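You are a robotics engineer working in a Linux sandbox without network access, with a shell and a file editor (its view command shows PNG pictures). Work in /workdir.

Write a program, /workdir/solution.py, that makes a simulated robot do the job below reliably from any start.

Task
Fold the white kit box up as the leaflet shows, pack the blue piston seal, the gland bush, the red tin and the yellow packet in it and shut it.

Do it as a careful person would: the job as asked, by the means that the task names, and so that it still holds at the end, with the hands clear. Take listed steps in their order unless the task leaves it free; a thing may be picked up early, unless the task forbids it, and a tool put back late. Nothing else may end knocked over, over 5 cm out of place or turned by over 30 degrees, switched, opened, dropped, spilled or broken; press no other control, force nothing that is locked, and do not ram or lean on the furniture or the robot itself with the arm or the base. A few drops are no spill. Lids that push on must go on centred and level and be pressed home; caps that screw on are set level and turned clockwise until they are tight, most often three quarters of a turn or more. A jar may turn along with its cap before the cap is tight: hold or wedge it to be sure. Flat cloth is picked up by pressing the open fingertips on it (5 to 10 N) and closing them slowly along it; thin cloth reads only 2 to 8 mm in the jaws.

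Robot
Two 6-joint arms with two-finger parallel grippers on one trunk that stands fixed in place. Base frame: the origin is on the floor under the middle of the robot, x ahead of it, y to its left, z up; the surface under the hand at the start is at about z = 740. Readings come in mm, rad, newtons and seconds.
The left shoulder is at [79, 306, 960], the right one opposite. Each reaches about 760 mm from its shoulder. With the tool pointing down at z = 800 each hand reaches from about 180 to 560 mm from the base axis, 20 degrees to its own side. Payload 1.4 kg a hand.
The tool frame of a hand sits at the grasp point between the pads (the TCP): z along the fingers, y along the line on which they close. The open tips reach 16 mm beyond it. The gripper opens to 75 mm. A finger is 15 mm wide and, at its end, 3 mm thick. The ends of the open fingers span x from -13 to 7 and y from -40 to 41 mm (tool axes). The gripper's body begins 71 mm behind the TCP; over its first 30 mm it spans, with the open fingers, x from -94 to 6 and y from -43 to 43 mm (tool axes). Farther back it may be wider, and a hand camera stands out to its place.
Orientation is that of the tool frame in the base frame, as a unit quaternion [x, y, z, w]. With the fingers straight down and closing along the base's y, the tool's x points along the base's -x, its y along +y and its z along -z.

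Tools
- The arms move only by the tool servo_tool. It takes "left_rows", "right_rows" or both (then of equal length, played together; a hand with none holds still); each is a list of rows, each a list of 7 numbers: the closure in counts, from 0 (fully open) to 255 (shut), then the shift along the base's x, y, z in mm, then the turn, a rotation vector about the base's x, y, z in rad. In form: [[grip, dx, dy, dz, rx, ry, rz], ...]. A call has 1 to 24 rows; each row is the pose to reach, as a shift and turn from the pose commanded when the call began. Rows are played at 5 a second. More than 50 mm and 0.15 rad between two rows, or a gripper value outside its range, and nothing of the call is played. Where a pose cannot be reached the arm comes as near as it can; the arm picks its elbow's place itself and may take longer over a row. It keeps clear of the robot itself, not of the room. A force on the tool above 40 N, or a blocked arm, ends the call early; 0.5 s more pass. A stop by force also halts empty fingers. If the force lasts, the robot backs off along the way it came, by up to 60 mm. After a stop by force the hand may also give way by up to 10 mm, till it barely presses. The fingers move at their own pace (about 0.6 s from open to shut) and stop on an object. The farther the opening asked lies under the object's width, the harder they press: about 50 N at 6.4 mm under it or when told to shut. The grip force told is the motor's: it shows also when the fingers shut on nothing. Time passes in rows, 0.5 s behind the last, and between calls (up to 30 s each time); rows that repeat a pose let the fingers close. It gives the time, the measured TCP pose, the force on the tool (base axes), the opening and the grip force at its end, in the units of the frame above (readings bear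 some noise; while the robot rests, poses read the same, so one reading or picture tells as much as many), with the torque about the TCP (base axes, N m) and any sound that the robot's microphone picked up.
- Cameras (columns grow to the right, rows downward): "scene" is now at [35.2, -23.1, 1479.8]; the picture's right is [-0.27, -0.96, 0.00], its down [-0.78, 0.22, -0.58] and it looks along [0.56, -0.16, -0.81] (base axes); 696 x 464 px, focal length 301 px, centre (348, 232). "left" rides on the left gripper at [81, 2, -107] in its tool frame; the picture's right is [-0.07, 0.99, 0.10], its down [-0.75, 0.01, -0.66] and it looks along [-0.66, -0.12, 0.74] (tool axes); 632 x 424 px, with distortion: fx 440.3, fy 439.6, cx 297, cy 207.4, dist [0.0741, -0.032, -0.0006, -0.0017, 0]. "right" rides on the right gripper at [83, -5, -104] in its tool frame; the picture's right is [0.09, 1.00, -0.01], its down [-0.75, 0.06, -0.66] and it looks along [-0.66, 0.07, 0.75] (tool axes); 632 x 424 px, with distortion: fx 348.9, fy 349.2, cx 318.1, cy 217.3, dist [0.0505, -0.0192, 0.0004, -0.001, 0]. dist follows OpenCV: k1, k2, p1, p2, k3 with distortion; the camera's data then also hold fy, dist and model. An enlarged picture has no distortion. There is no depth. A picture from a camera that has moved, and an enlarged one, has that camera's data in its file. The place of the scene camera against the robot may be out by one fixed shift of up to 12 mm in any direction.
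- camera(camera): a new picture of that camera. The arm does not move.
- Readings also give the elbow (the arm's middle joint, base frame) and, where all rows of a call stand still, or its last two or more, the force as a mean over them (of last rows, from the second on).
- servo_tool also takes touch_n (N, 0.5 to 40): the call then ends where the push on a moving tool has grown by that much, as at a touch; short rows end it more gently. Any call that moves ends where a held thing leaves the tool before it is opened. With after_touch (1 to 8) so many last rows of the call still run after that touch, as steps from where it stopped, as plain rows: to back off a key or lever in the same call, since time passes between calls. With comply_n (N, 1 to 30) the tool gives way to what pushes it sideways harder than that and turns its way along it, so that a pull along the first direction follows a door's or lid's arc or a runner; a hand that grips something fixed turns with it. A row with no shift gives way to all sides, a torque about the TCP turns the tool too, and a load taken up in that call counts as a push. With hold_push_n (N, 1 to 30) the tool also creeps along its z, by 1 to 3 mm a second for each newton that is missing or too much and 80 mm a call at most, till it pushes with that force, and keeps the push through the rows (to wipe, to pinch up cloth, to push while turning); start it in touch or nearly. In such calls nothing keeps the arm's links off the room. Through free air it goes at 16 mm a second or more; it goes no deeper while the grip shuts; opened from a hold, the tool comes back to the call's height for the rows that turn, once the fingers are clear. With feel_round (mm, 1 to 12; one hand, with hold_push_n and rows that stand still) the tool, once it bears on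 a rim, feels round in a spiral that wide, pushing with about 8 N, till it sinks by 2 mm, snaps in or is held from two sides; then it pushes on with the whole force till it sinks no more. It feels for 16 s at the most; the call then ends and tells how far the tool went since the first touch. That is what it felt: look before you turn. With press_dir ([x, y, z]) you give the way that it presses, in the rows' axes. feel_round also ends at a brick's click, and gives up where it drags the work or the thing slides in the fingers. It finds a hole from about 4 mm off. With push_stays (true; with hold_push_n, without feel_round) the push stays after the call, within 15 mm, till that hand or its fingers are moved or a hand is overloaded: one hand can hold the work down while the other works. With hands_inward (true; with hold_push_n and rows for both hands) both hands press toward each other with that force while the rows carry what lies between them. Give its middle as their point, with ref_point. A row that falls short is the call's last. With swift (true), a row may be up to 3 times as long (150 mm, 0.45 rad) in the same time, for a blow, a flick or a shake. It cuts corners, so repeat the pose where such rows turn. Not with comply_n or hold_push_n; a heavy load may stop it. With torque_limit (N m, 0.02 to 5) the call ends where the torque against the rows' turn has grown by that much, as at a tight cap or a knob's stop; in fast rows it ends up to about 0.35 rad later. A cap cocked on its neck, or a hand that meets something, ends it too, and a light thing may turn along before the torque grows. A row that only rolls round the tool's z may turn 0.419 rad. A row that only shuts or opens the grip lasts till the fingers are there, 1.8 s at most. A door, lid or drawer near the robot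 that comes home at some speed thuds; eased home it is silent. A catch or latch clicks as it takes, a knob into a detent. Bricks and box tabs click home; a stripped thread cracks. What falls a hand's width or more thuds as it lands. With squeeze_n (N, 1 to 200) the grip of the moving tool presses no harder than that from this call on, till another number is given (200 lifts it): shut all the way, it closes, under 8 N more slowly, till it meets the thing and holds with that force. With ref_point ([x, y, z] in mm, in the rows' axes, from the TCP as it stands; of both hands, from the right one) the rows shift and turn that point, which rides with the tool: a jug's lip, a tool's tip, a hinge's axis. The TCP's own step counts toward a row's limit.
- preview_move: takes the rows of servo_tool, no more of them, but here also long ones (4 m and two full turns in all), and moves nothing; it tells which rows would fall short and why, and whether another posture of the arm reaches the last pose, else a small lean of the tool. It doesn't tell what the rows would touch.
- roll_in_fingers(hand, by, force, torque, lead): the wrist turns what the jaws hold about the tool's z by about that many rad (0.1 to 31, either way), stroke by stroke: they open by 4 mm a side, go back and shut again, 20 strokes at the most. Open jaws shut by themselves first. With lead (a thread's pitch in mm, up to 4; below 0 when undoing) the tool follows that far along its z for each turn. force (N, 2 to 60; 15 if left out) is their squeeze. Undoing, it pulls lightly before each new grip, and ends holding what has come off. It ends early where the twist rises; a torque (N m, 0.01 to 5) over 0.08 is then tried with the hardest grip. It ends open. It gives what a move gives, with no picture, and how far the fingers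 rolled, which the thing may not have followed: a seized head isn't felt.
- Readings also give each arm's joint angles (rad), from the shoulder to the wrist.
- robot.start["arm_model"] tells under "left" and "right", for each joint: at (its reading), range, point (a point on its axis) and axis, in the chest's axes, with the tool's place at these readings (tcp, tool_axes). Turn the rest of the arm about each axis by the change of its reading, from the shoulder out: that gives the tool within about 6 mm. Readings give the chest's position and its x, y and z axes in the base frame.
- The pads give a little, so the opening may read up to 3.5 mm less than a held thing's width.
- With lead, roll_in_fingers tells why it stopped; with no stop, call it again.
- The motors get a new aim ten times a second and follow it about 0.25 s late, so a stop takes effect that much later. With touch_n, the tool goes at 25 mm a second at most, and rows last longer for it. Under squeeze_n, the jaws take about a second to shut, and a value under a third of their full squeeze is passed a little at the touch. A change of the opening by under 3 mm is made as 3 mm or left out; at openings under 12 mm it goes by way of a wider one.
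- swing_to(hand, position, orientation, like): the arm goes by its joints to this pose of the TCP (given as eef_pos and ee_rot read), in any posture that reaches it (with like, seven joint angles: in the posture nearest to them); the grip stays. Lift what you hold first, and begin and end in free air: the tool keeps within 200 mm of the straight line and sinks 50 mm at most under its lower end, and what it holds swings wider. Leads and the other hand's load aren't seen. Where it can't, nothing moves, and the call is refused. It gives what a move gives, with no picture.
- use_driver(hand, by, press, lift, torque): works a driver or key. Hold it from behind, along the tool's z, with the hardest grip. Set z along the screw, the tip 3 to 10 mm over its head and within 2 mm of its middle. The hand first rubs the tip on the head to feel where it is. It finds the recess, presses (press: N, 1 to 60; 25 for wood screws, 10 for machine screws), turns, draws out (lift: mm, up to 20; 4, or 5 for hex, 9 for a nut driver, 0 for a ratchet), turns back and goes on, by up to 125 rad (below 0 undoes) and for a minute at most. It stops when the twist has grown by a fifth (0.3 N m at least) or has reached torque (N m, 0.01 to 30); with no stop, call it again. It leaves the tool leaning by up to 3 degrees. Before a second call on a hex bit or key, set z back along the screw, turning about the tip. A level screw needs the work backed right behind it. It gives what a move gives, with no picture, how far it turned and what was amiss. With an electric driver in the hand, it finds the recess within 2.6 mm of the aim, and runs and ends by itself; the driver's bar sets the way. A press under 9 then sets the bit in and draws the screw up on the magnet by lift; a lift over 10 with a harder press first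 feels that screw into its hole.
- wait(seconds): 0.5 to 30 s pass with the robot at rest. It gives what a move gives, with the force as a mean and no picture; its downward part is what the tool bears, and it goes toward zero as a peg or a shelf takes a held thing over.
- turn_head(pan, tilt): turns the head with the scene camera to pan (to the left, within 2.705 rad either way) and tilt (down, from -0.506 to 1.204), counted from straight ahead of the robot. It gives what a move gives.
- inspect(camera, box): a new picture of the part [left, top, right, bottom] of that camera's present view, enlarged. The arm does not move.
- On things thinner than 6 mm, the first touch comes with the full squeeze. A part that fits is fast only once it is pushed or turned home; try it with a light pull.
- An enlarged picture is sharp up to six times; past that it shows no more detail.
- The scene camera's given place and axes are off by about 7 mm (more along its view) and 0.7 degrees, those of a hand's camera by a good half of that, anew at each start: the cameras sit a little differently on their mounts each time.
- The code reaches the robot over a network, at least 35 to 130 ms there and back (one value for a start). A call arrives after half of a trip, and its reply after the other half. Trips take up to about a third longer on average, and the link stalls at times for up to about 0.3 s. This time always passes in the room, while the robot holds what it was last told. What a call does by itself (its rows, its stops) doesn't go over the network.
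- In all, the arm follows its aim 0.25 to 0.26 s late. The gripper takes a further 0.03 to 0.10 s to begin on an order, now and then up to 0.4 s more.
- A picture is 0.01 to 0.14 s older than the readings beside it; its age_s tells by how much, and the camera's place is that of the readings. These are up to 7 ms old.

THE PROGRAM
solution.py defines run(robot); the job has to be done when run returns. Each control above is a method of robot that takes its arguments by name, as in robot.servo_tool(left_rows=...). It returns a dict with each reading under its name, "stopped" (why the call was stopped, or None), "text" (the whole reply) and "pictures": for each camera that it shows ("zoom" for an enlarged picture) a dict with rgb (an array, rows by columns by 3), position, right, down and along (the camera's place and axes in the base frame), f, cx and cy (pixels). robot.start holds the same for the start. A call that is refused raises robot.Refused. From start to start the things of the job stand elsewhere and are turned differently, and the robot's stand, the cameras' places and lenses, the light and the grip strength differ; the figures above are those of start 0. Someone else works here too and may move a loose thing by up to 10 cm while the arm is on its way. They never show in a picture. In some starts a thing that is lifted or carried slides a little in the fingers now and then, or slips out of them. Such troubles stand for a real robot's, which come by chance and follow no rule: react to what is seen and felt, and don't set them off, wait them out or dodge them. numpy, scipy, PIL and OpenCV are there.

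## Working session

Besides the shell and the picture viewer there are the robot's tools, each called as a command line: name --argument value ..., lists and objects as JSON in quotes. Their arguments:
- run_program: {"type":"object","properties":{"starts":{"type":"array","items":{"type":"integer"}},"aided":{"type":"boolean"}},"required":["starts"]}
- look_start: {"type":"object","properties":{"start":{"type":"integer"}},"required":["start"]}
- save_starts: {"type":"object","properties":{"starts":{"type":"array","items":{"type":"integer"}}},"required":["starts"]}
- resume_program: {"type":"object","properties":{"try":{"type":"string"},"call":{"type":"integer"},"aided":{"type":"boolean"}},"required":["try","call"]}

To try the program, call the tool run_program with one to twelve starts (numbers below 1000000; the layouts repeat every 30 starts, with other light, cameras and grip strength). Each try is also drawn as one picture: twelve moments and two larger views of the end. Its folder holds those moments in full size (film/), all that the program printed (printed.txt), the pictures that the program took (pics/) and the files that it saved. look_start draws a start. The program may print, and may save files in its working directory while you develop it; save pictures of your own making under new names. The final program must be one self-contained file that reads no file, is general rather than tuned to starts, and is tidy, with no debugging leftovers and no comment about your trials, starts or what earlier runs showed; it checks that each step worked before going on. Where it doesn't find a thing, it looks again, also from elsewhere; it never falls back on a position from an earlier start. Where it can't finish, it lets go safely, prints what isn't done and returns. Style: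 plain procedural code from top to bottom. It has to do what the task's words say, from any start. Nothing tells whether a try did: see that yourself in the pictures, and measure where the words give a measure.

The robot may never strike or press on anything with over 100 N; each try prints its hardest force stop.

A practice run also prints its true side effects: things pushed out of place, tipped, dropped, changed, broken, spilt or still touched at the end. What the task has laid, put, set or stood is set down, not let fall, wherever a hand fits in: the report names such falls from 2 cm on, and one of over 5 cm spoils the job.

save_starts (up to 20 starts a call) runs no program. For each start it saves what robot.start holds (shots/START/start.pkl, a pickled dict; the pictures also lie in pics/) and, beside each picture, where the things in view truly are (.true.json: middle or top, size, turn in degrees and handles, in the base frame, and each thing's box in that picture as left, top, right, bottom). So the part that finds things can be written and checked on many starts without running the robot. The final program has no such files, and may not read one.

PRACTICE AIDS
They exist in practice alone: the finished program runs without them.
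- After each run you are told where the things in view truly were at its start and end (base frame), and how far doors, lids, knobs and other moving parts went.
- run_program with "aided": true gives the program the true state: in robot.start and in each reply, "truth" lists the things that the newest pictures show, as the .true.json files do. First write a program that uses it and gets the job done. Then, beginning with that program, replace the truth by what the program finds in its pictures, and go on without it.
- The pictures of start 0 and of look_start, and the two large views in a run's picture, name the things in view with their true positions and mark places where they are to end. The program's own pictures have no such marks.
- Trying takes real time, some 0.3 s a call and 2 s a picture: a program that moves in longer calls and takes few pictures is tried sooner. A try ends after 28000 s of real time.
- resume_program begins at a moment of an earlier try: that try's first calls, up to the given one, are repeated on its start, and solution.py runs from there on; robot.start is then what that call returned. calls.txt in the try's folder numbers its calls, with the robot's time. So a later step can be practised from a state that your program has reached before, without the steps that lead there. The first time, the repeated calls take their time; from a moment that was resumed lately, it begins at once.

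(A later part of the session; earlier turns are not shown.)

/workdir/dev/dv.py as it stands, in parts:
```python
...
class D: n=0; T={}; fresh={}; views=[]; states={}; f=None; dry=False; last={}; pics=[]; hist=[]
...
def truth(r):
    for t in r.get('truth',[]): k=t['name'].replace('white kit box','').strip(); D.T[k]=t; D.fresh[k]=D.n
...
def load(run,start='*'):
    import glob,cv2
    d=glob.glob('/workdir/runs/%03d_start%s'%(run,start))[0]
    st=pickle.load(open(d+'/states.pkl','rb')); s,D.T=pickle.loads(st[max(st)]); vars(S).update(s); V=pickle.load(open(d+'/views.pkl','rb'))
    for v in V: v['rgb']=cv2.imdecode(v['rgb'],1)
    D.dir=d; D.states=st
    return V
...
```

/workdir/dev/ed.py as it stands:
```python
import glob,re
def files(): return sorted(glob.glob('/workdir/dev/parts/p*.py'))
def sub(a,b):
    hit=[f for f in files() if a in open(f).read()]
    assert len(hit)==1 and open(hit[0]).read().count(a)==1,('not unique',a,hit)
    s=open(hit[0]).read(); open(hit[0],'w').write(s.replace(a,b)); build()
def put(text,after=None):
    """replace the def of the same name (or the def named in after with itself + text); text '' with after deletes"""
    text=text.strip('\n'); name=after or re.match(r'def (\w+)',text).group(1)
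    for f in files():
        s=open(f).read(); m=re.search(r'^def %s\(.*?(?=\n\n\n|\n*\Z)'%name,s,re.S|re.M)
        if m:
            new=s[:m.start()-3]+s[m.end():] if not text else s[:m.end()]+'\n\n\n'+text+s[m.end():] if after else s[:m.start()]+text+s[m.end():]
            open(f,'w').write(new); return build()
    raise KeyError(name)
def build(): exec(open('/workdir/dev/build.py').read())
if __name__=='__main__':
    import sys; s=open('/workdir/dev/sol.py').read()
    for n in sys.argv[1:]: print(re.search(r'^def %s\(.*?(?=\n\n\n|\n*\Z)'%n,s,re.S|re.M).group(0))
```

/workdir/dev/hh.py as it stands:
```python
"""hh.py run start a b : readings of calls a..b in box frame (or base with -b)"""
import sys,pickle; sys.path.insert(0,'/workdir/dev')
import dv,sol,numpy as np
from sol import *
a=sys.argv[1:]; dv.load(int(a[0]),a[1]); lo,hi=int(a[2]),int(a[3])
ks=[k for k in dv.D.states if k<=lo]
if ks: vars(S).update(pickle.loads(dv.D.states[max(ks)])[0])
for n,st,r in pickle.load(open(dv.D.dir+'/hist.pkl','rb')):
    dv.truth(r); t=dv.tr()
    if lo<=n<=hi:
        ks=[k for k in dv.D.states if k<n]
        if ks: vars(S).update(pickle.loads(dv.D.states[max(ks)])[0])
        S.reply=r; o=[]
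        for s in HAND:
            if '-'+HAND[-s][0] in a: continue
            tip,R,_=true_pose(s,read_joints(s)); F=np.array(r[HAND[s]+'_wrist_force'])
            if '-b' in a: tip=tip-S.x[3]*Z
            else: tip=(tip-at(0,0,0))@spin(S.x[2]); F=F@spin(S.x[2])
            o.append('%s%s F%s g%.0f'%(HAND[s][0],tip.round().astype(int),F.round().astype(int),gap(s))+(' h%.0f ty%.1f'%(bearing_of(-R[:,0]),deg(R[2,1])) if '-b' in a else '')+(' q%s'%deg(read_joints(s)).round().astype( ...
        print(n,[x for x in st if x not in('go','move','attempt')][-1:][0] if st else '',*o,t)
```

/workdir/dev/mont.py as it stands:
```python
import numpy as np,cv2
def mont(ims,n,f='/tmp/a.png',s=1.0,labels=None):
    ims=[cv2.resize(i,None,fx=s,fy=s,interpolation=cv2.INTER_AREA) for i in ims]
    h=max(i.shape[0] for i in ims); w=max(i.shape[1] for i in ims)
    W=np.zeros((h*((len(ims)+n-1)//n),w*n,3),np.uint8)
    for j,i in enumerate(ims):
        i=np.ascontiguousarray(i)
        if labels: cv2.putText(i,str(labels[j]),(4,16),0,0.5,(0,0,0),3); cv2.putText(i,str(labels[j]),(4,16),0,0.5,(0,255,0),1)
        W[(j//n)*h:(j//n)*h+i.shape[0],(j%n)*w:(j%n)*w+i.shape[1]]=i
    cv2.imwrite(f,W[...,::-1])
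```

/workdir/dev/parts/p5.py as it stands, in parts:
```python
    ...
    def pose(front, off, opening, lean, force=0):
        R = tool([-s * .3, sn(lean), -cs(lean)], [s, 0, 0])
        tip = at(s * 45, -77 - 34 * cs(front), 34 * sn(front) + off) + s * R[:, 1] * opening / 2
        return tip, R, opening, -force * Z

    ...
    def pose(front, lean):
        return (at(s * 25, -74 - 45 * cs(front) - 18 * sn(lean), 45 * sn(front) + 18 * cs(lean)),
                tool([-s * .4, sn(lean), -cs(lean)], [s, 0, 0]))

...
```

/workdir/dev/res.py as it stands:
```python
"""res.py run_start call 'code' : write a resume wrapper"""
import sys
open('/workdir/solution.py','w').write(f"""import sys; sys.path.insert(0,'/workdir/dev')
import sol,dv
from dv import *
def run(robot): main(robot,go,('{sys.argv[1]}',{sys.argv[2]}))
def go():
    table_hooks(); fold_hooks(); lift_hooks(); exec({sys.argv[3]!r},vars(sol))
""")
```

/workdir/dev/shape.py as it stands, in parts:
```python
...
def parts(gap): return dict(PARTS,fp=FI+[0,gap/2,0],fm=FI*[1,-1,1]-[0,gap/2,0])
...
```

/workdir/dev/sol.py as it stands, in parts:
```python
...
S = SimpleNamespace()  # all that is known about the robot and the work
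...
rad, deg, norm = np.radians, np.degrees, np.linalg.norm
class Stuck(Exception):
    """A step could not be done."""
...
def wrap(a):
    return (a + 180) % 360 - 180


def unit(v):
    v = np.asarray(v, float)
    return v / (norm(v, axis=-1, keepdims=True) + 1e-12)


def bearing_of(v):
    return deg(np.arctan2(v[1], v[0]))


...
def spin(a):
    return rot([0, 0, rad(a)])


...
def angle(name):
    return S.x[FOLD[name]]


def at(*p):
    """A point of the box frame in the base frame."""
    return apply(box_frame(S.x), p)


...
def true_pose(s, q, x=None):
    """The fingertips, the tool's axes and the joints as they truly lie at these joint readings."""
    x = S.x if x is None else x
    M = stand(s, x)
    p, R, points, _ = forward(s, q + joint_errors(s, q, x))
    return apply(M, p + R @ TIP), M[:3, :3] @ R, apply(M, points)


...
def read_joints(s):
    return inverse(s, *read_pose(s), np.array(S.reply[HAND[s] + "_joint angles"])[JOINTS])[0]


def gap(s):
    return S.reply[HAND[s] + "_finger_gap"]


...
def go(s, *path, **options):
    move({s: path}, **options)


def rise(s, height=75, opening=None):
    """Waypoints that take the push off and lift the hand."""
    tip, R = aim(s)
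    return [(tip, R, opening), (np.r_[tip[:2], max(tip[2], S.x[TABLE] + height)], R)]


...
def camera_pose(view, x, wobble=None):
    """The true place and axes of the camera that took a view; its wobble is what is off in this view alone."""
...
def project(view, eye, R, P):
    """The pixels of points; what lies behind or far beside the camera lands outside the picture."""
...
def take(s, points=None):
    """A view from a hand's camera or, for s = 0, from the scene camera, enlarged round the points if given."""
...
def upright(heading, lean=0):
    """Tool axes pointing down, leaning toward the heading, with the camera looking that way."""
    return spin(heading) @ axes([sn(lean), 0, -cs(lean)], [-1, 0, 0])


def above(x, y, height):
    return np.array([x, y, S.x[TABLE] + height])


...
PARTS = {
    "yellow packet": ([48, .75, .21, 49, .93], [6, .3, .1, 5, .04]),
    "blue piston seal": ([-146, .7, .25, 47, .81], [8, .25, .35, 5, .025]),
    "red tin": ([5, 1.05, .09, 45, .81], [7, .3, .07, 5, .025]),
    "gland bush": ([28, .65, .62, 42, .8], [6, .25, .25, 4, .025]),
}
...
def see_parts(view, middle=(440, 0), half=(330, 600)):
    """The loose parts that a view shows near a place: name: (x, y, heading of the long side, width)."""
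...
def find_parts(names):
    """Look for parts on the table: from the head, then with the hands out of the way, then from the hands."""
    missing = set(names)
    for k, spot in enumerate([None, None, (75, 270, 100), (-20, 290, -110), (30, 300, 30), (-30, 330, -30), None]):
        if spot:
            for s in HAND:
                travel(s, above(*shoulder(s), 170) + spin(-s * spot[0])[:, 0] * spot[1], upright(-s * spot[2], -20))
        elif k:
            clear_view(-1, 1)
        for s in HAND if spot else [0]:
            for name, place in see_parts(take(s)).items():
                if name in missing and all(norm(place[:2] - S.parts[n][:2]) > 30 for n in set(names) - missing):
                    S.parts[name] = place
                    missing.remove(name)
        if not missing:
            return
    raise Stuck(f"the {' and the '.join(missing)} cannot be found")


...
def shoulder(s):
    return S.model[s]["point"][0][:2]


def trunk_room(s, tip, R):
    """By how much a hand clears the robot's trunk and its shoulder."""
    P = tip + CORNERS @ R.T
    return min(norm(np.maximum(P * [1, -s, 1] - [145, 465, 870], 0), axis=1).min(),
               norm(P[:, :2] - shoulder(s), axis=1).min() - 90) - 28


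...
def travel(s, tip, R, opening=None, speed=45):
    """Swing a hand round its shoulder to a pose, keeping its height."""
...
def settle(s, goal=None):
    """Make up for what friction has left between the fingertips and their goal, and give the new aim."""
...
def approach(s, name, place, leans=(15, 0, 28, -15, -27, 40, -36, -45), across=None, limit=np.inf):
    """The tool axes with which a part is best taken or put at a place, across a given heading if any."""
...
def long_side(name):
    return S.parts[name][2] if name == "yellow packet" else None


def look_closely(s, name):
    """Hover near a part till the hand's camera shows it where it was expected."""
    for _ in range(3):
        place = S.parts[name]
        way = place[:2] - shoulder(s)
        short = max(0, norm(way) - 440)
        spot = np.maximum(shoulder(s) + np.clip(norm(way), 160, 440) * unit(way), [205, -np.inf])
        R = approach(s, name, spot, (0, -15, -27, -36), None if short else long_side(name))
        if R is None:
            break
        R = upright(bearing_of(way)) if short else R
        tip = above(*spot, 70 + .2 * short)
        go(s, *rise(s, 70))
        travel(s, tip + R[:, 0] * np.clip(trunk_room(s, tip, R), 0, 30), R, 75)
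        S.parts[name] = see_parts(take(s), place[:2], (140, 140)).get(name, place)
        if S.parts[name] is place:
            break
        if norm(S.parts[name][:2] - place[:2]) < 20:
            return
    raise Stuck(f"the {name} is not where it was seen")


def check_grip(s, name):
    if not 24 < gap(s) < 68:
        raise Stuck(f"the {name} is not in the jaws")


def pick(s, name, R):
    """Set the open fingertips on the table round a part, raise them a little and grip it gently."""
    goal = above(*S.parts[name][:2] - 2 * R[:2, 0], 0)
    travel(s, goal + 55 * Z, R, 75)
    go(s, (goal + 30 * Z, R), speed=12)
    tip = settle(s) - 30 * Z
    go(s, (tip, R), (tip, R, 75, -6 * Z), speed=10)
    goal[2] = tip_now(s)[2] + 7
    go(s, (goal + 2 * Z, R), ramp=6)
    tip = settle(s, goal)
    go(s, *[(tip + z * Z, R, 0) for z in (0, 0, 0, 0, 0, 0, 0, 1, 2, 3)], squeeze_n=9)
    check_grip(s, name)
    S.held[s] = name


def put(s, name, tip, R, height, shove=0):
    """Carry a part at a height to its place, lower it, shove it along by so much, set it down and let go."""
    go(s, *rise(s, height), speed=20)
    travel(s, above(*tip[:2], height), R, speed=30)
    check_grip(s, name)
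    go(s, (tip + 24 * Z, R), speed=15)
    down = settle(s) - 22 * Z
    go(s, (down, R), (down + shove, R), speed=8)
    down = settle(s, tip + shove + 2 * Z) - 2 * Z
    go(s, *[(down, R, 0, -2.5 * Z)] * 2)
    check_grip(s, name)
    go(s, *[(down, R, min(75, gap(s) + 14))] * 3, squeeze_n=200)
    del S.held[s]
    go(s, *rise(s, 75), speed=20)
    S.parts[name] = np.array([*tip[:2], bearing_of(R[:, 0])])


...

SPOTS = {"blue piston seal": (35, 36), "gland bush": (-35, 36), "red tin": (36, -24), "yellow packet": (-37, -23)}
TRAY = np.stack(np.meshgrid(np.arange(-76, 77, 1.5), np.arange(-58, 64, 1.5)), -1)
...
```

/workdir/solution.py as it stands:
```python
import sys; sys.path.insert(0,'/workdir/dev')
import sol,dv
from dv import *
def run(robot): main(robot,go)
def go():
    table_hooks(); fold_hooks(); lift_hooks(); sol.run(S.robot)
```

```bash
cd /workdir && grep -n "pick\|put\|close" runs/092_start63/log.txt | tail -4 | cut -c1-160; cat dev/pk.py; cat > /tmp/pp.py <<'E'
"""part vs tip during last carry"""
import sys,pickle; sys.path.insert(0,'/workdir/dev')
import dv,sol,numpy as np
from sol import *
a=sys.argv[1:]; dv.load(int(a[0]),a[1]); lo,hi=int(a[2]),int(a[3]); name=[k for k in PARTS if k[0]==a[4]][0]; s=int(a[5])
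for n,st,r in pickle.load(open(dv.D.dir+'/hist.pkl','rb')):
    dv.D.n=n; dv.truth(r)
    if lo<=n<=hi:
        ks=[k for k in dv.D.states if k<n]; vars(S).update(pickle.loads(dv.D.states[max(ks)])[0]); S.reply=r
        tip,R,_=true_pose(s,read_joints(s)); tip=(tip-at(0,0,0))@spin(S.x[2]); b=dv.D.T['']; p=dv.D.T[name]
        q=(np.array(p['centre'])-b['centre'])@spin(b['yaw'])
        print(n,[x for x in st if x not in('go','move','attempt')][-1],tip.round(),'g%.0f'%gap(s),q.round(),'tilt%.0f yaw%.0f'%(p['tilt'],wrap(p['yaw']-b['yaw'])),'' if dv.D.fresh[name]==n else 'stale')
E
python3 /tmp/pp.py 92 63 915 975 y -1
```

```text
77:887 put [ 309.5 -106.6  176.6] [317. -98.  49.]
78:900 close y [-6.2  5.2] [161.57, 49.14, 0.64, 0.2, 43.88, 0.97, 1.54]
79:916 pick t798 [332, -66, -92, 0]  | l e[ 1 -2 -2] F[0 0 1] g41
81:943 put [308.8 -33.3 176.6] [296. -28. 178.]
import sys,pickle,glob; sys.path.insert(0,'/workdir/dev')
import dv,sol,numpy as np
from sol import *
for d in sorted(sum([glob.glob('/workdir/runs/%03d_start*'%int(r)) for r in sys.argv[1:]],[])):
    dv.D.T={}
    for n,st,r in pickle.load(open(d+'/hist.pkl','rb')):
        dv.truth(r); T=dv.D.T
        if 'swing_lid_over' in st:
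            b=T['']; o=[]
            for k in SPOTS:
                t=T[k]; p=(np.array(t['centre'])-b['centre'])@spin(b['yaw']); o.append('%s%s%s'%(k[0],p[:2].round().astype(int),np.round(t['size']).astype(int))+(' %d'%wrap(t['yaw']-b['yaw']) if k[0]=='y' else '')+(' tilt%d'%t['tilt'] if t.get('tilt',0)>3 else ''))
            print(d[-7:],*o); break
916 pick [-270.   64.    9.] g41 [-271.   61.   11.] tilt0 yaw-106 
918 carry_in [-271.   68.   41.] g41 [-271.   64.   44.] tilt0 yaw-106 
920 travel [-184.  -11.   46.] g41 [-184.  -16.   47.] tilt0 yaw-90 
923 put [-183.  -12.   69.] g41 [-184.  -16.   70.] tilt0 yaw-90 
925 travel [-33. -32.  69.] g41 [-32. -42.  73.] tilt0 yaw-90 
927 put [-33. -32.  39.] g41 [-32. -41.  46.] tilt21 yaw-91 
929 settle [-34. -29.  36.] g41 [-32. -40.  44.] tilt25 yaw-91 
931 settle [-38. -27.  35.] g41 [-36. -37.  43.] tilt26 yaw-91 
933 put [-39. -26.  16.] g41 [-37. -36.  26.] tilt36 yaw-91 
935 settle [-39. -25.  15.] g41 [-37. -35.  26.] tilt36 yaw-91 
937 settle [-39. -25.  15.] g41 [-37. -35.  26.] tilt37 yaw-91 
939 put [-39. -25.  15.] g41 [-37. -35.  26.] tilt37 yaw-91 
941 put [-34. -14.   6.] g55 [-37. -36.  10.] tilt0 yaw-90 
943 put [-40. -16.  76.] g55 [-37. -36.  10.] tilt0 yaw-90 
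945 carry_in [-185.  -10.   81.] g55 [-37. -36.  10.] tilt0 yaw-90 
951 swing_lid_over [-187.   -8.   80.] g55 [-37. -35.  10.] tilt0 yaw-90 
953 swing_lid_over [-187.   -8.   80.] g55 [-37. -35.  10.] tilt0 yaw-90 
955 swing_lid_over [-44. 176. 161.] g64 [-37. -35.  10.] tilt0 yaw-90 
957 swing_lid_over [-21. 209.  81.] g64 [-37. -35.  10.] tilt0 yaw-90 
959 swing_lid_over [-20. 150. 129.] g64 [-37. -35.  10.] tilt0 yaw-90 
961 swing_lid_over [-21.  87. 154.] g64 [-37. -35.  10.] tilt0 yaw-90 
963 swing_lid_over [-22.  35. 159.] g64 [-37. -35.  10.] tilt0 yaw-90 
965 swing_lid_over [-24.   0. 151.] g64 [-37. -35.  10.] tilt0 yaw-90 
967 swing_lid_over [-25. -29. 134.] g64 [-37. -35.  10.] tilt0 yaw-90 
969 swing_lid_over [-19. -55. 107.] g64 [-37. -35.  10.] tilt0 yaw-90 
971 swing_lid_over [-19. -56. 106.] g64 [-37. -35.  10.] tilt0 yaw-90 
973 shut_lid [-19. -56. 106.] g64 [-37. -35.  10.] tilt0 yaw-90 
975 shut_lid [-19. -56. 106.] g64 [-37. -36.  10.] tilt0 yaw-90 
```

```bash
cd /workdir && head -2 runs/092_start74/log.txt | cut -c1-200; tail -8 runs/092_start74/log.txt | cut -c1-200; python3 - <<'E'
import sys; sys.path.insert(0,'dev')
from mont import mont
import dv,sol,numpy as np
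from sol import *
V=dv.load(92,'74')
W=[V[2]]+V[-13:]
print([(v['n'],v['side']) for v in W])
for v in W: print(v['n'],{k[0]:p.round(1).tolist() for k,p in see_parts(v).items() if k[0]=='y'})
K=[W[0],W[2],W[4],W[5],W[7],W[9]]
mont([v['rgb'] for v in K],3,s=.7,labels=[v['n'] for v in K])
E
```

```text
5 blank 0.95 [ 340.7  108.8 -122.5]
29 place [430.   0. -96.] [('y', [5.0, -40.0], 2.2), ('b', [14.0, -1.0], 0.6), ('r', [14.0, -2.0], 1.2), ('g', [8.0, -5.0], 1.7)]
852 close r [ 7.5 -2.5] [90.0, 11.06, 1.34, 0.15, 47.5, 0.81, 1.62]
868 pick t862 [351, -104, -90, 0]  | r e[-3 -5 -2] F[0 0 1] g46
873 look t865 0.86 [-5.1  0.7 -0.1]
893 put [ 315.9 -139.2  179.9] [ 332. -139. -108.]
PRINT carry_in: the yellow packet is not where it was seen
919 look t900 0.87 [-5.1  0.8 -0.1]
PRINT Gave up because the yellow packet cannot be found. Not done: pack the yellow packet, shut the box.
975 end real1188 t964 [351, -104, -90, 0] 
[(6, 0), (919, 0), (920, 0), (921, 0), (924, 0), (929, -1), (930, 1), (943, -1), (944, 1), (953, -1), (954, 1), (959, -1), (960, 1), (963, 0)]
6 {}
919 {}
920 {}
921 {}
924 {}
929 {}
930 {}
943 {}
944 {}
953 {}
954 {}
959 {}
960 {}
963 {}
```

View /tmp/a.png

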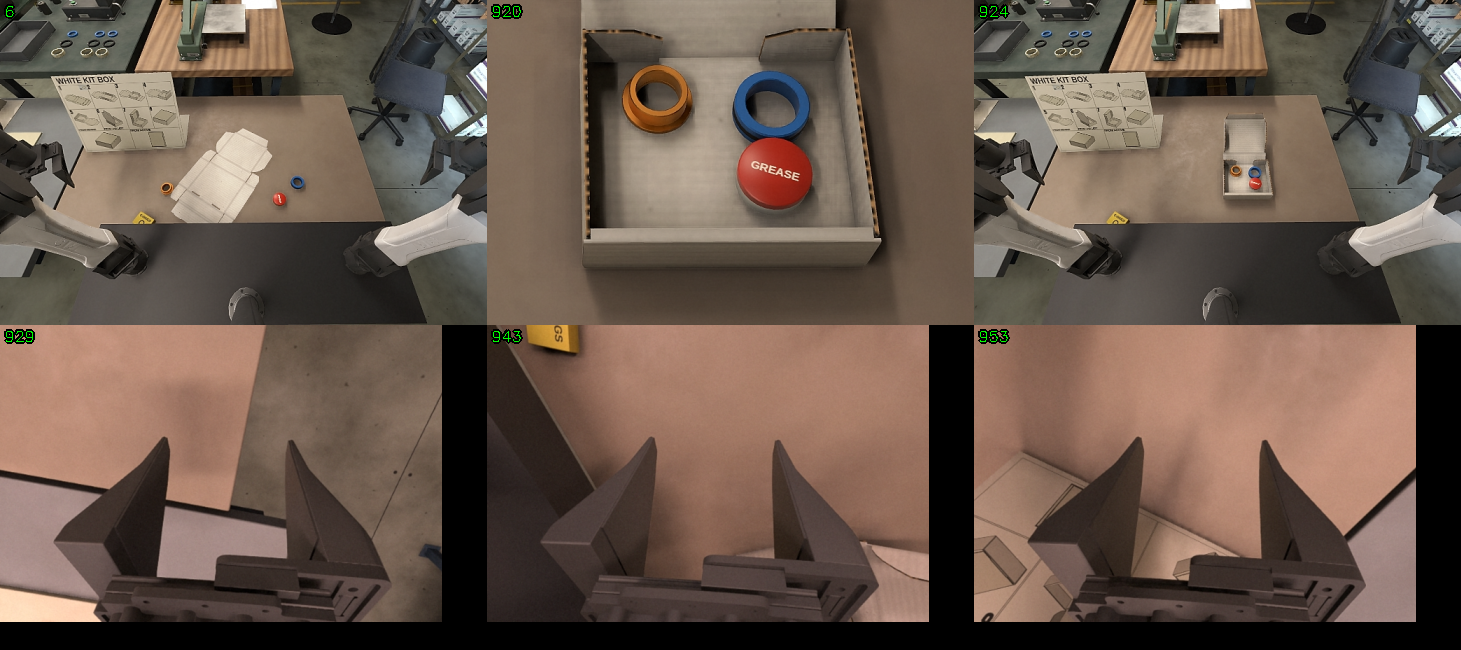

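```bash
cd /workdir && python3 - <<'E'
import sys; sys.path.insert(0,'dev')
from mont import mont
import dv,sol,numpy as np
from sol import *
V=dv.load(92,'74')
W=[v for v in V if v['side']==-1 and (20<v['n']<30 or 893<v['n']<919)]
for v in W:
    eye,R=camera_pose(v,S.x); print(v['n'],eye.round(),project(v,eye,R,np.array([[190,356,755.]])).round(),{k[0]:p.round(1).tolist() for k,p in see_parts(v,(200,316),(140,140)).items()})
print(S.parts['yellow packet'].round(1))
mont([v['rgb'] for v in W],3,s=.7,labels=[v['n'] for v in W])
E
python3 dev/hh.py 92 74 893 912 -b -l | cut -c1-150; python3 dev/ed.py take plan_view
```

```text
28 [ 361.  237. 1062.] [[134.  25.]] {'y': [181.7, 353.5, 60.9, 37.3, 0.7, 0.3, 58.3, 0.9, 2.8], 'g': [313.1, 297.9, 45.0, 29.6, 0.5, 0.7, 42.4, 0.8, 0.7]}
906 [205. 318. 966.] [[400. 224.]] {}
[200.3 316.1  58.6  37.3   0.7   0.3  50.9   0.9   2.2]
893 put l[328 326 122] F[ 0  0 -1] g52 h0 ty0.2 [351, -104, -90, 0] 
895 carry_in l[328 326 122] F[ 1 -1  0] g52 h0 ty0.2 [351, -104, -90, 0] 
899 stand_back l[328 326 122] F[1 0 1] g52 h0 ty0.2 [351, -104, -90, 0] 
901 travel l[328 326 122] F[1 0 0] g52 h0 ty0.2 [351, -104, -90, 0] 
903 look_closely l[328 326 122] F[1 0 0] g52 h0 ty0.2 [351, -104, -90, 0] 
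905 travel l[213 313  74] F[0 0 1] g75 h58 ty0.3 [351, -104, -90, 0] 
908 let_go l[229 335 106] F[-1 -1 -1] g75 h58 ty-0.2 [351, -104, -90, 0] 
910 let_go l[229 335 106] F[ 0 -2 -2] g75 h58 ty-0.2 [351, -104, -90, 0] 
911 let_go l[229 335 106] F[ 1 -1 -2] g75 h58 ty-0.2 [351, -104, -90, 0] 
def take(s, points=None):
    """A view from a hand's camera or, for s = 0, from the scene camera, enlarged round the points if given."""
    name = HAND.get(s, "scene")
    if points is None:
        view = dict(call("camera", camera=name)["pictures"][name])
    else:
        u = project(S.overview, *camera_pose(S.overview, S.x), points)
        size = np.array(S.overview["rgb"].shape[1::-1])
        half = size * np.clip(((np.ptp(u, axis=0) + 16) / size).max(), 1 / 6, .9) / 2
        middle = np.clip((u.min(0) + u.max(0)) / 2, half, size - half)
        view = dict(call("inspect", camera=name, box=np.r_[middle - half, middle + half].tolist())["pictures"]["zoom"])
    view.update(side=s, axes=picture_axes(view), balls=np.vstack([arm_balls(k, k == s) for k in HAND]))
    if s:
        R = view["axes"] @ S.mount[s][1].T
        view["q"] = inverse(s, view["position"] - R @ S.mount[s][0], R, read_joints(s))[0]
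        view["load"] = norm(S.arm[s]["push"])
    return view
def plan_view(view, xy, height):
    """The view's colours at the given places on a level plane, and where it shows that plane."""
    eye, R = camera_pose(view, S.x)
    P = np.concatenate([xy, np.full(xy.shape[:2] + (1,), S.x[TABLE] + height)], -1)
    u = project(view, eye, R, P).astype(np.float32)
    shows = in_picture(view, u, 1) & ((P - eye) @ R[:, 2] > 30)
    shows[shows] = ~hidden(view, eye, P[shows])
    return cv2.remap(view["rgb"].astype(np.float32), u[..., 0], u[..., 1], cv2.INTER_LINEAR), shows
```

View /tmp/a.png

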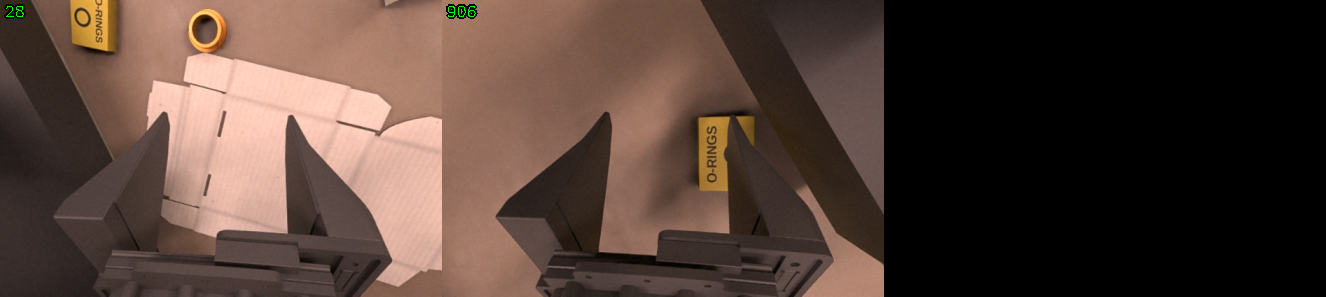

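```bash
cd /workdir; python3 dev/hh.py 92 56 655 672 -b -l -q | cut -c1-130; grep -n "close b" runs/092_start56/log.txt | cut -c1-60; python3 dev/hh.py 92 59 712 762 -b -r -q | cut -c1-130; grep -n "close y" runs/092_start59/log.txt | cut -c1-100
```

```text
656 travel l[304 163  98] F[1 0 2] g75 h-27 ty0.1 q[ 29  20 114  50  88   2] [329, -30, -86, 0] 
658 look_closely l[304 163  98] F[1 0 0] g75 h-27 ty0.1 q[ 29  20 114  50  88   2] [329, -30, -86, 0] 
660 travel l[290 280  68] F[ 2 -1 -2] g75 h-6 ty0.3 q[  5  14 130  39  89  -1] [329, -30, -86, 0] 
663 travel l[312 272  55] F[ 2 -1 -1] g75 h-36 ty-0.1 q[  6   8 140  21  81 -30] [329, -30, -86, 0] 
665 pick l[311 271  28] F[0 1 2] g75 h-36 ty-0.4 q[  6  14 142  14  81 -30] [329, -30, -86, 0] 
667 settle l[313 273  30] F[-1  0  0] g75 h-36 ty-0.7 q[  5  14 142  15  80 -30] [329, -30, -86, 0] 
669 pick l[312 272   4] F[0 0 3] g75 h-36 ty-0.5 q[  6  19 143   7  81 -30] [329, -30, -86, 0] 
671 let_go l[303 277  43] F[ 1  0 -1] g75 h-36 ty-0.7 q[  4   9 143  18  80 -32] [329, -30, -86, 0] 
57:661 close b [-10.   -1.9] [90.0, -151.55, 0.68, 0.2, 51.2
62:691 close b [-2.5 -0.6] [90.0, -151.54, 0.69, 0.21, 51.25
712 travel r[ 333 -262   68] F[1 0 2] g75 h90 ty0.6 q[ 18  14 128  37  90 -72] [343, -19, -86, 0] 
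715 travel r[ 325 -230   53] F[1 0 2] g75 h90 ty0.6 q[ 25  17 128  33  89 -66] [343, -19, -86, 0] 
717 pick r[ 325 -229   28] F[0 1 1] g75 h90 ty0.5 q[ 25  21 130  27  89 -66] [343, -19, -86, 0] 
719 settle r[ 329 -229   30] F[-2  0  0] g75 h90 ty0.4 q[ 25  22 129  28  89 -66] [343, -19, -86, 0] 
721 pick r[ 328 -228    1] F[-1  1  9] g75 h90 ty0.3 q[ 25  27 131  21  89 -66] [343, -19, -86, 0] 
723 pick r[ 321 -231    7] F[ 2  1 -1] g75 h90 ty0.8 q[ 25  25 132  22  90 -65] [343, -19, -86, 0] 
725 settle r[ 334 -227   10] F[-2 -1  0] g75 h90 ty-0.1 q[ 25  26 129  23  90 -66] [343, -19, -86, 0] 
727 settle r[ 330 -229    8] F[0 0 1] g75 h90 ty0.1 q[ 25  26 130  23  90 -66] [343, -19, -86, 0] 
729 pick r[ 326 -229   11] F[1 0 0] g0 h90 ty0.4 q[ 25  25 131  23  89 -66] [343, -19, -86, 0] 
731 let_go r[ 326 -229   11] F[ 0  0 -1] g0 h90 ty0.4 q[ 25  25 131  23  89 -66] [343, -19, -86, 0] 
733 let_go r[ 326 -229   11] F[0 1 0] g0 h90 ty0.4 q[ 25  25 131  23  89 -66] [343, -19, -86, 0] 
734 let_go r[ 326 -229   11] F[ 1  0 -2] g0 h90 ty0.4 q[ 25  25 131  23  89 -66] [343, -19, -86, 0] 
736 let_go r[ 327 -228   53] F[ 0  0 -2] g14 h90 ty0.2 q[ 25  17 128  33  89 -66] [343, -19, -86, 0] 
738 let_go r[ 329 -228   90] F[ 0  1 -1] g14 h90 ty0.1 q[ 25  12 124  42  89 -66] [343, -19, -86, 0] 
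739 let_go r[ 329 -228   91] F[ 0 -1 -1] g14 h90 ty0.1 q[ 25  12 124  42  89 -66] [343, -19, -86, 0] 
741 clear_view r[ 252 -435  203] F[-1  0 -1] g14 h5 ty0.0 q[-28  -1 111  69  91 -34] [343, -19, -86, 0] 
743 clear_view r[ 218 -519  220] F[-2  2 -2] g14 h-30 ty-0.3 q[-50   8  98  72  91 -21] [343, -19, -86, 0] 
748 look_closely r[ 218 -519  220] F[ 0  1 -1] g14 h-30 ty-0.3 q[-50   8  98  72  91 -21] [343, -19, -86, 0] 
750 travel r[ 303 -148   66] F[1 0 2] g75 h-90 ty-0.2 q[ 25  11 133  35  89 115] [343, -19, -86, 0] 
753 travel r[ 297 -179   52] F[ 1  2 -1] g75 h-90 ty-0.9 q[ 19  11 138  31  89 109] [343, -19, -86, 0] 
755 pick r[ 298 -180   29] F[0 0 2] g75 h-90 ty-0.5 q[ 19  15 140  24  89 108] [343, -19, -86, 0] 
757 settle r[ 303 -179   31] F[-2  0 -1] g75 h-90 ty-0.5 q[ 19  15 138  25  89 108] [343, -19, -86, 0] 
759 pick r[ 298 -180    2] F[0 0 3] g75 h-90 ty-0.6 q[ 19  21 141  17  89 108] [343, -19, -86, 0] 
761 let_go r[ 298 -180    2] F[0 0 2] g75 h-90 ty-0.6 q[ 19  21 141  17  89 108] [343, -19, -86, 0] 
762 let_go r[ 298 -180    2] F[ 0 -1  1] g75 h-90 ty-0.6 q[ 19  21 141  17  89 108] [343, -19, -86, 0] 
60:713 close y [-6.9  0. ] [90.0, 46.1, 0.55, 0.14, 43.75, 0.97, 1.72]
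64:751 close y [-3.1  0. ] [90.0, 47.43, 0.65, 0.22, 43.75, 0.99, 1.87]
69:781 close y [-3.1  0.6] [90.0, 47.44, 0.66, 0.22, 43.75, 0.98, 1.64]
```

```bash
cd /workdir/dev && python3 - <<'E'
from ed import *
sub('''    go(s, (tip, R), (tip, R, 75, -6 * Z), speed=10)
''','''    go(s, *[(tip + z * Z, R) for z in (12, 7, 3, 0)], (tip, R, 75, -6 * Z), speed=10, ramp=2)
''')
sub('''    check_grip(s, name)
    go(s, (tip + 24 * Z, R), speed=15)
''','''    check_grip(s, name)
    go(s, (np.r_[settle(s)[:2], tip[2] + 24], R), speed=15)
''')
sub('''    down = settle(s) - 22 * Z
''','''    down = settle(s, tip + 24 * Z) - 22 * Z
''')
sub('''"gland bush": (-35, 36), "red tin": (36, -24), "yellow packet": (-37, -23)''','''"gland bush": (-34, 38), "red tin": (36, -24), "yellow packet": (-37, -19)''')
put('''
def look_closely(s, name):
    """Hover near a part till the hand's camera shows it where it was expected; a finger may hide it at first."""
    sidesteps = [0, 35, -35]
    for _ in range(6):
        place = S.parts[name]
        way = place[:2] - shoulder(s)
        short = max(0, norm(way) - 440)
        spot = np.maximum(shoulder(s) + np.clip(norm(way), 160, 440) * unit(way), [205, -np.inf])
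        R = approach(s, name, spot, (0, -15, -27, -36), None if short else long_side(name))
        if R is None or not sidesteps:
            break
        R = upright(bearing_of(way)) if short else R
        tip = above(*spot + sidesteps[0] * R[:2, 1], 70 + .2 * short)
        while trunk_room(s, tip, R) < 0:
            tip[0] += 5
        go(s, *rise(s, 70))
        travel(s, tip + R[:, 0] * min(trunk_room(s, tip, R), 30), R, 75)
        S.parts[name] = see_parts(take(s), place[:2], (140, 140)).get(name, place)
        if S.parts[name] is place:
            sidesteps.pop(0)
        elif norm(S.parts[name][:2] - place[:2]) < 20 and not sidesteps[0]:
            return
        else:
            sidesteps = [0, 35, -35]
    raise Stuck(f"the {name} is not where it was seen")
''')
sub('''    for k, spot in enumerate([None, None, (75, 270, 100), (-20, 290, -110), (30, 300, 30), (-30, 330, -30), None]):
''','''    spots = [(75, 270, 100), (-20, 290, -110), (30, 300, 30), (-35, 250, 72), (-30, 330, -30)]  # bearing, reach, heading
    for k, spot in enumerate([None, None, *spots, None]):
''')
E
cd .. && cat dev/au.py | head -50; python3 - <<'E'
import sys,glob,pickle; sys.path.insert(0,'dev')
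import dv,sol
from sol import *
for d in sorted(glob.glob('runs/092_start*')+glob.glob('runs/085_start*')):
    st=pickle.load(open(d+'/states.pkl','rb')); s,T=pickle.loads(st[max(st)]); vars(S).update(s)
    print(d[-7:],'%.0f+%.0f=%.0f'%(angle('back'),angle('lid'),angle('back')+angle('lid')),'/%.0f'%(T['back wall']['now']+T['lid']['now']),end='; ')
E
```

```text
"""clearance audit of the whole fold with the calibrations of real runs"""
import sys,pickle,glob,traceback; sys.path.insert(0,'/workdir/dev')
import dr,dv,sol,numpy as np
from sol import *
from col import armcloud,adist,sub,body
from multiprocessing import Pool
B={}
def check(rows,every=3):
    tag=[x.name for x in traceback.extract_stack() if x.filename.endswith('sol.py') and x.name not in('go','move','hold','settle','pin_for_front')]; tag=tag[0]+('.'+tag[-1] if len(tag)>1 else '')
    for i in sorted(set(range(0,len(rows),every))|{len(rows)-1}):
        st=rows[i]; qc={s:a['q']+tip_jacobian(s,a['q'])@a['push']/STIFFNESS for s,a in st.items()}
        C=[armcloud(dr.oldm(s),qc[s],st[s]['gap']) for s in HAND]; ks=['w1','w5','w6','cam','fore']
        for kind,v in [('cmd',adist(sub(C[0],ks),sub(C[1],ks))),('body',min(body(c) for c in C))]:
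            B[tag,kind]=min(B.get((tag,kind),v),v)
dr.check=check
def fakelift(s,crease,out,length,camera,fold,inward,lean=0):
    out=along(*out); arc=lambda a:cs(a)*out+sn(a)*Z; R=axes(-arc(81)-sn(lean)*along(*camera),along(*camera)); o=at(*crease)-22*arc(-9)
    sol.go(s,*rise(s),(o+(length+11)*out+75*Z,R,44),(o+(length+11)*out,R),*[(o+length*arc(a),R,44,4*arc(a+90)-inward*arc(a)) for a in (0,15,30)]); return 39
fakelift.__code__=fakelift.__code__.replace(co_filename='sol.py',co_name='lift_edge')
def seq(which):
    def t(f,*a):
        try: f(*a)
        except Stuck as e: B[f.__name__,'IK']=(-1,str(e)[-30:])
    F=lambda **k:[S.x.__setitem__(FOLD[n],v) for n,v in k.items()]
    if 't' in which:
        for s in (-1,1): t(lift_side,s,12); t(fold_side,s)
        for s in (1,-1): t(fold_ears,s)
    if 'f' in which:
        t(lift_front,-1,13); t(look_at_front,-1); F(front=42); t(crease_top,-1); t(look_at_front,-1); t(raise_front,-1); F(front=42,top=25); t(look_at_front,-1); t(roll_front,-1); t(latch_front,-1)
    if 'l' in which:
        t(tip_box,-1); t(raise_lid,1); t(twist_wings,1); F(back=37); S.x[2]+=4; t(twist_flap,1); F(back=34)
        for s in (-1,1): t(park,s); t(lay_lid,-s); t(fold_wing,s); t(let_lid_up,-s)
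        t(park,-1); t(set_tray_down,1); t(park,1); t(shut_lid,-1)
def one(a):
    d,pose,which=a; B.clear(); dr.setup(); st=pickle.load(open(d+'/states.pkl','rb')); s=pickle.loads(st[max(st)])[0]
    S.x[25:]=s['x'][25:]; S.x[3]=s['x'][3]; S.model=s['model']; S.x[:3]=pose[:3]; S.lid_place=np.array([352,pose[3],-90.])
    sol.look=lambda *a,**k:True; sol.lift_edge=fakelift; sol.plan=dr._plan; park(-1,1); sol.plan=dr.cplan
    seq(which); return dict(B)
if __name__=='__main__':
    which=sys.argv[1]; poses=eval(sys.argv[2]); ds=[f'/workdir/runs/083_start{n}' for n in (3,7,10,2)]
    J=[(d,p,which) for p in poses for d in ds]
    with Pool(8) as P: R=P.map(one,J)
    for k in dict.fromkeys(k for r in R for k in r):
        v=[r.get(k,(99,))[0] for r in R]
        if min(v)<(27 if k[1]=='body' else 24): print(k,v,min(r[k] for r in R if k in r)[1:])
start13 0+0=0 /49; start14 32+0=32 /35; start15 89+92=181 /184; start16 90+92=182 /184; start17 89+92=181 /184; start19 90+93=182 /183; start20 89+93=183 /183; start21 87+94=181 /184; start25 88+87=175 /175; _start3 33+0=33 /121; start41 92+89=181 /184; _start6 91+90=181 /183; start52 89+93=183 /183; start53 91+90=181 /183; start54 88+94=182 /183; start56 91+91=181 /183; start57 89+94=183 /184; start58 89+93=183 /184; start59 89+92=181 /184; start63 89+86=175 /176; start69 90+93=182 /184; start73 89+92=181 /184; start74 33+0=33 /35; start78 90+93=182 /183; 
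```

```bash
cd /workdir
cat dev/parts/p5.py; python3 dev/res.py 092_start74 919 'p=S.parts["yellow packet"]; find_parts(["yellow packet"]); S.parts["yellow packet"]=p; clear_view(-1,1); pack("yellow packet"); shut_box(-1)'
```

```text
# ---------------------------------------------------------------- folding the tray

FRONT = ("front", "top", "inner")  # the panels of the double front wall


def hold(s, x, y, force, out=31, ahead=12, turn=25, brace=(0, 0)):
    """Pin the card to the table with shut fingertips."""
    R = tool([-s * sn(out), sn(ahead), -cs(out)], [s * sn(turn), -cs(turn), 0])
    go(s, *rise(s), *[(at(x, y, z), R, 0) for z in (75, 20, 10, 4)], (at(x, y, 4), R, 0, along(*brace, -force)), ramp=5)


def park(*hands):
    move({s: rise(s) + [(at(s * 190, -20, 100), tool(-Z, [s * .6, -1, 0]), 75)] for s in hands}, ramp=5)


def pin(s, x, y, force, **lean):
    """Hold the floor down, and see that the box has not been moved meanwhile."""
    for _ in range(3):
        if S.arm[s]["push"].any() and norm(aim(s)[0] - at(x, y, 4)) < 8:
            return
        if -s * (aim(-s)[0] - at(0, 0, 0)) @ along(1, 0, 0) < 100:
            park(-s)
        hold(s, x, y, force, **lean)
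        look()


def lift_edge(s, crease, out, length, camera, fold, inward, lean=0):
    """Break a crease: press an open finger against the panel's cut edge and wipe that upward, step by step.

    Gives the angle reached, or None if the edge slipped off. Even then it stays a little raised, and holds better
    the next time.
    """
    def arc(a):
        return cs(a) * out + sn(a) * Z

    out = along(*out)
    R = axes(-arc(81) - sn(lean) * along(*camera), along(*camera))
    edge = at(*crease) - 22 * arc(-9) + length * arc(fold) - min(8, length * sn(fold)) * Z
    down = 3 * (length * sn(fold) < 8) * Z
    go(s, *rise(s), *[(edge + 11 * out + z * Z, R, 44) for z in (75, 20, 12, 6)], (edge + 7 * out, R),
       (edge + 7 * out, R, 44, -down))
    go(s, (edge, R, 44, -down - inward * arc(fold)))
    origin, upward = np.r_[tip_now(s)[:2], edge[2] + 2] - length * arc(fold), 180 / length
    for _ in range(20):
        go(s, (origin + length * arc(fold), R, 44, upward * arc(fold + 90) - inward * arc(fold)), ramp=8)
        way = tip_now(s) - origin
        before, fold = fold, deg(np.arctan2(way[2], way @ out))
        upward += 1.5 * (length * sn(fold - before) < 3)
        if norm(way) < length - 12:
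            return None
        if fold > 38:
            return fold


def crank(s, crease, y, radius, fold, R, force):
    """Push a raised panel round its crease as far as it goes and press it flat, so that it springs back upright."""
    def arc(a, f, way):
        push = f * along(-s * sn(way), 0, cs(way))
        return at(s * (crease + radius * cs(a) + 5 * sn(a)), y, 1 + radius * sn(a) - 5 * cs(a)) + .3 * push, R, 0, push

    needed = 2
    for _ in range(16):
        go(s, arc(fold + 18, needed, fold + 12), speed=6, ramp=4)
        push = push_now(s)
        x, _, z = (tip_now(s) - .3 * push - at(s * crease, y, 1)) @ spin(S.x[2])
        fold = deg(np.arctan2(z, s * x) + 5 / np.hypot(x, z)) % 360
        needed = np.clip(push @ along(-s * sn(fold), 0, cs(fold)), 0, 16)
        if fold > 150:
            break
    go(s, arc(fold + 10, needed + 3, fold + 15), *[arc(170, force, 180)] * 2, ramp=5)
    go(s, arc(fold, 0, 0), (arc(fold, 0, 0)[0] + along(s * 30, 0, 50), R), speed=15, ramp=8)


def lift_side(s, inward):
    pin(-s, -s * 15, 0, 26, out=38, ahead=8, turn=10, brace=(s * 4, 0))
    lift_edge(s, (s * 86.5, 0, 0), (s, 0, 0), 44.5, (0, -1, 0), angle(("side", s)), inward)
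    tip, R = tip_now(s), aim(s)[1]
    go(s, (tip + along(s * 5, 0, 0), R), (at(s * 130, 0, 50), R), ramp=6)


def fold_side(s):
    pin(-s, -s * 15, 0, 26, out=38, ahead=8, turn=10, brace=(s * 4, 0))
    R = tool([-s * sn(28), 0, -cs(28)])
    go(s, *[(at(s * x, 0, z), R, 0) for x, z in [(145, 30), (145, 12), (140, 4), (125, 4), (119, 11)]])
    crank(s, 86.5, 0, 34, 30, R, 25)
    park(s)


def fold_ear(s, end):
    """Sweep an ear in round its upright crease; end is -1 at the front and +1 at the back."""
    path, radius = [], 43 + end
    for a in np.linspace(-68, 172, 16):
        lean = np.interp(a, [40, 130], [.36, 0])
        R = tool([-s * lean, sn(20), -cs(20)]) if end > 0 else \
            tool([-s * lean, 0, -1], [s * sn(np.interp(a, [-45, 40], [50, 35])), cs(35), 0])
        path.append((at(s * (90 - radius * sn(a)), end * (71 + radius * cs(a)), 14), R, 0,
                     (a > 0) * 1.5 * along(-s * cs(a), -end * sn(a), 0)))
    go(s, *rise(s), (path[0][0] + 60 * Z, path[0][1], 0))
    go(s, *path, speed=20)
    go(s, (path[-2][0], R), (path[-3][0] + 60 * Z, R), speed=20)


def fold_ears(s):
    """Fold in the ears of a side that still stand out, and push the side upright again."""
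    pin(-s, -s * 33, -15, 16, turn=0)
    for end, name in [(-1, "front ear"), (1, "back ear")]:
        if angle((name, s)) < 74:
            fold_ear(s, end)
    R = tool([-s * sn(25), 0, -cs(25)])
    go(s, *rise(s), *[(at(s * x, 0, z), R, 0, along(-s * f, 0, 0)) for x, z, f in [
        (135, 75, 0), (135, 22, 0), (110, 25, 0), (90, 28, 2), (90, 28, 2), (110, 35, 0), (135, 75, 0)]], speed=25)


def pin_for_front(s):
    pin(-s, -s * 4, 28, 25, ahead=3, brace=(0, -2))


def lift_front(s, inward):
    """Lift the front panels by their edge and swing them upright, so that they spring back half way."""
    pin(-s, -s * 10, 20, 25, out=37, ahead=-2, turn=27, brace=(0, -3))
    fold = lift_edge(s, (s * 14, -74, 0), (0, -1, 0), 93.5, (s, 0, 0), angle("front"), inward, lean=9)
    if fold:
        go(s, *[(at(s * 14, -52 - 92 * cs(a), 92 * sn(a) - 2), tool([-s * sn(a / 4), sn(9), -1], [s, 0, 0]), 44,
                 2 * along(0, sn(a), cs(a)) + 4 * along(0, cs(a), -sn(a))) for a in np.linspace(fold, 92, 6)], speed=12)
    tip, R = tip_now(s) if fold else aim(s)[0], aim(s)[1]
    go(s, (tip + along(0, -5, 5), R), (tip + along(0, -20, 25), R), speed=15, ramp=6)


def crease_top(s):
    """Straddle the raised front panels and press the lowest one down, so that the other finger bends the upper ones."""
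    def pose(front, off, opening, lean, force=0):
        R = tool([-s * .3, sn(lean), -cs(lean)], [s, 0, 0])
        tip = at(s * 45, -77 - 34 * cs(front), 34 * sn(front) + off) + s * R[:, 1] * opening / 2
        return tip, R, opening, -force * Z

    pin_for_front(s)
    front = angle("front")
    width = 60 * cs(front + 15)
    go(s, *rise(s, 95), pose(front, 70, 65, 15), pose(front, 25, 65, 15), pose(front, 6, 60, 15), speed=20)
    settle(s)
    go(s, pose(front, 4, 60, 15), *[pose(front, 4, width, 15)] * 2)
    go(s, *[pose(front * (1 - u), 3, width - 3 * u, 15 * (1 - u), 8 + 14 * u) for u in (.2, .4, .6, .8, 1, 1, 1)], speed=6)
    go(s, pose(10, 5, width, 5), *[pose(10, 8, 60, 10)] * 2, pose(10, 70, 60, 10), ramp=8)


def raise_front(s):
    """Scoop up the inner wall, grip it and carry it up, which sets the front wall's crease."""
    def pose(front, lean):
        return (at(s * 25, -74 - 45 * cs(front) - 18 * sn(lean), 45 * sn(front) + 18 * cs(lean)),
                tool([-s * .4, sn(lean), -cs(lean)], [s, 0, 0]))

    pin_for_front(s)
    tip, R = pose(0, 20)
    go(s, (at(s * 25, -152, 70), R, 60), (at(s * 25, -152, 17), R), (at(s * 25, -140, 17), R, 45),
       (tip, R, 20), (tip, R, 8), speed=20)
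    go(s, *[(tip, R, 0)] * 2)
    go(s, *[(*pose(front, lean), 0, 5 * along(0, sn(front), cs(front)))
            for front, lean in [(20, 20), (40, 17), (60, 10), (88, 0), (88, 0)]], speed=6)
    tip = pose(60, 0)[0]
    go(s, pose(88, 0), (tip, pose(0, 10)[1], 30), (tip + 50 * Z, R), speed=15)


def at_front(s, yz, opening, lean):
    """A waypoint with the jaws across the front wall and the inner fingertip at yz."""
    R = tool([-s * .35, sn(lean), -cs(lean)], [s, 0, 0])
    return at(s * 45, *yz) + s * R[:, 1] * opening / 2, R, opening


def roll_front(s):
    """Roll the inner wall over the ears with one finger, till the double wall stands between the jaws."""
    def on_inner(folds, off):
        a = np.cumsum(folds)
        return -74 - cs(a) @ [45, 6.9, 33] - off * sn(a[2]), sn(a) @ [45, 6.9, 33] - off * cs(a[2])

    pin_for_front(s)
    start = _, top, inner = [angle(name) for name in FRONT]
    if sum(start) > 225:
        go(s, *rise(s, 90), *[at_front(s, (-50, z), 45, 4) for z in (90, 50, 11)], speed=15)
        return
    go(s, *rise(s, 110), at_front(s, (on_inner(start, 22)[0], 110), 0, 20),
       *[at_front(s, on_inner(start, off), 0, 20) for off in (22, 15, 8)], speed=20)
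    extra = 0 * Z
    for folds, off, opening, lean, push in [
            ((62, top + 3, inner), 6, 0, 20, (.7, 0)), ((76, top + 5, inner), 6, 0, 20, (.7, 0)),
            ((84, top + 10, inner + 3), 5, 0, 20, (1, -1)), ((90, top + 20, inner + 5), 4, 15, 18, (1, -2)),
            ((90, 70, 7), 3, 50, 14, (1, -3)), ((90, 88, 10), 2, 55, 10, (0, -5)), ((90, 100, 15), 2, 55, 8, (-1, -6)),
            ((90, 103, 28), 1, 45, 6, (-2, -7)), ((90, 100, 43), 0, 30, 4, (0, -7))]:
        tip, R, _ = at_front(s, on_inner(folds, off), opening, lean)
        push = along(0, *push) + extra
        go(s, (tip + .4 * push, R, opening, push), speed=8)
        extra = extra + .5 * stiffness(s) @ along(*(aim(s)[0] - tip_now(s)) @ spin(S.x[2]) * [0, 1, 1])
        extra *= 3 / max(3, norm(extra))


def latch_front(s):
    """Take the double wall loosely, press on its top with the other hand and pinch its foot till the tabs click."""
    before = S.clicks
    for opening in (22, 16, 11, 6):
        width = max(opening, 9.7)
        go(s, *[(*at_front(s, (width - 75.4, 11), width, 2)[:2], opening, -4 * Z)] * 2)
    R, (tip, Q) = tool([s * sn(26), sn(4), -cs(26)], [-s * sn(8), -cs(8), 0]), aim(s)
    go(-s, *rise(-s), (at(-s * 60, -69, 70), R), (at(-s * 60, -69, 52), R), (at(-s * 60, -69, 47), R, 0, -24 * Z),
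       speed=20, ramp=6)
    for squeeze, down in [(9, 10), (13, 14), (18, 20)]:
        if S.clicks < before + 2:
            go(s, *[(tip, Q, 0, -down * Z)] * 6, squeeze_n=squeeze)
    go(s, *[(tip, Q, 0, -6 * Z)] * 4, squeeze_n=5)
    go(s, *[(tip, Q, 40)] * 2, squeeze_n=200)
    park(-s)
```

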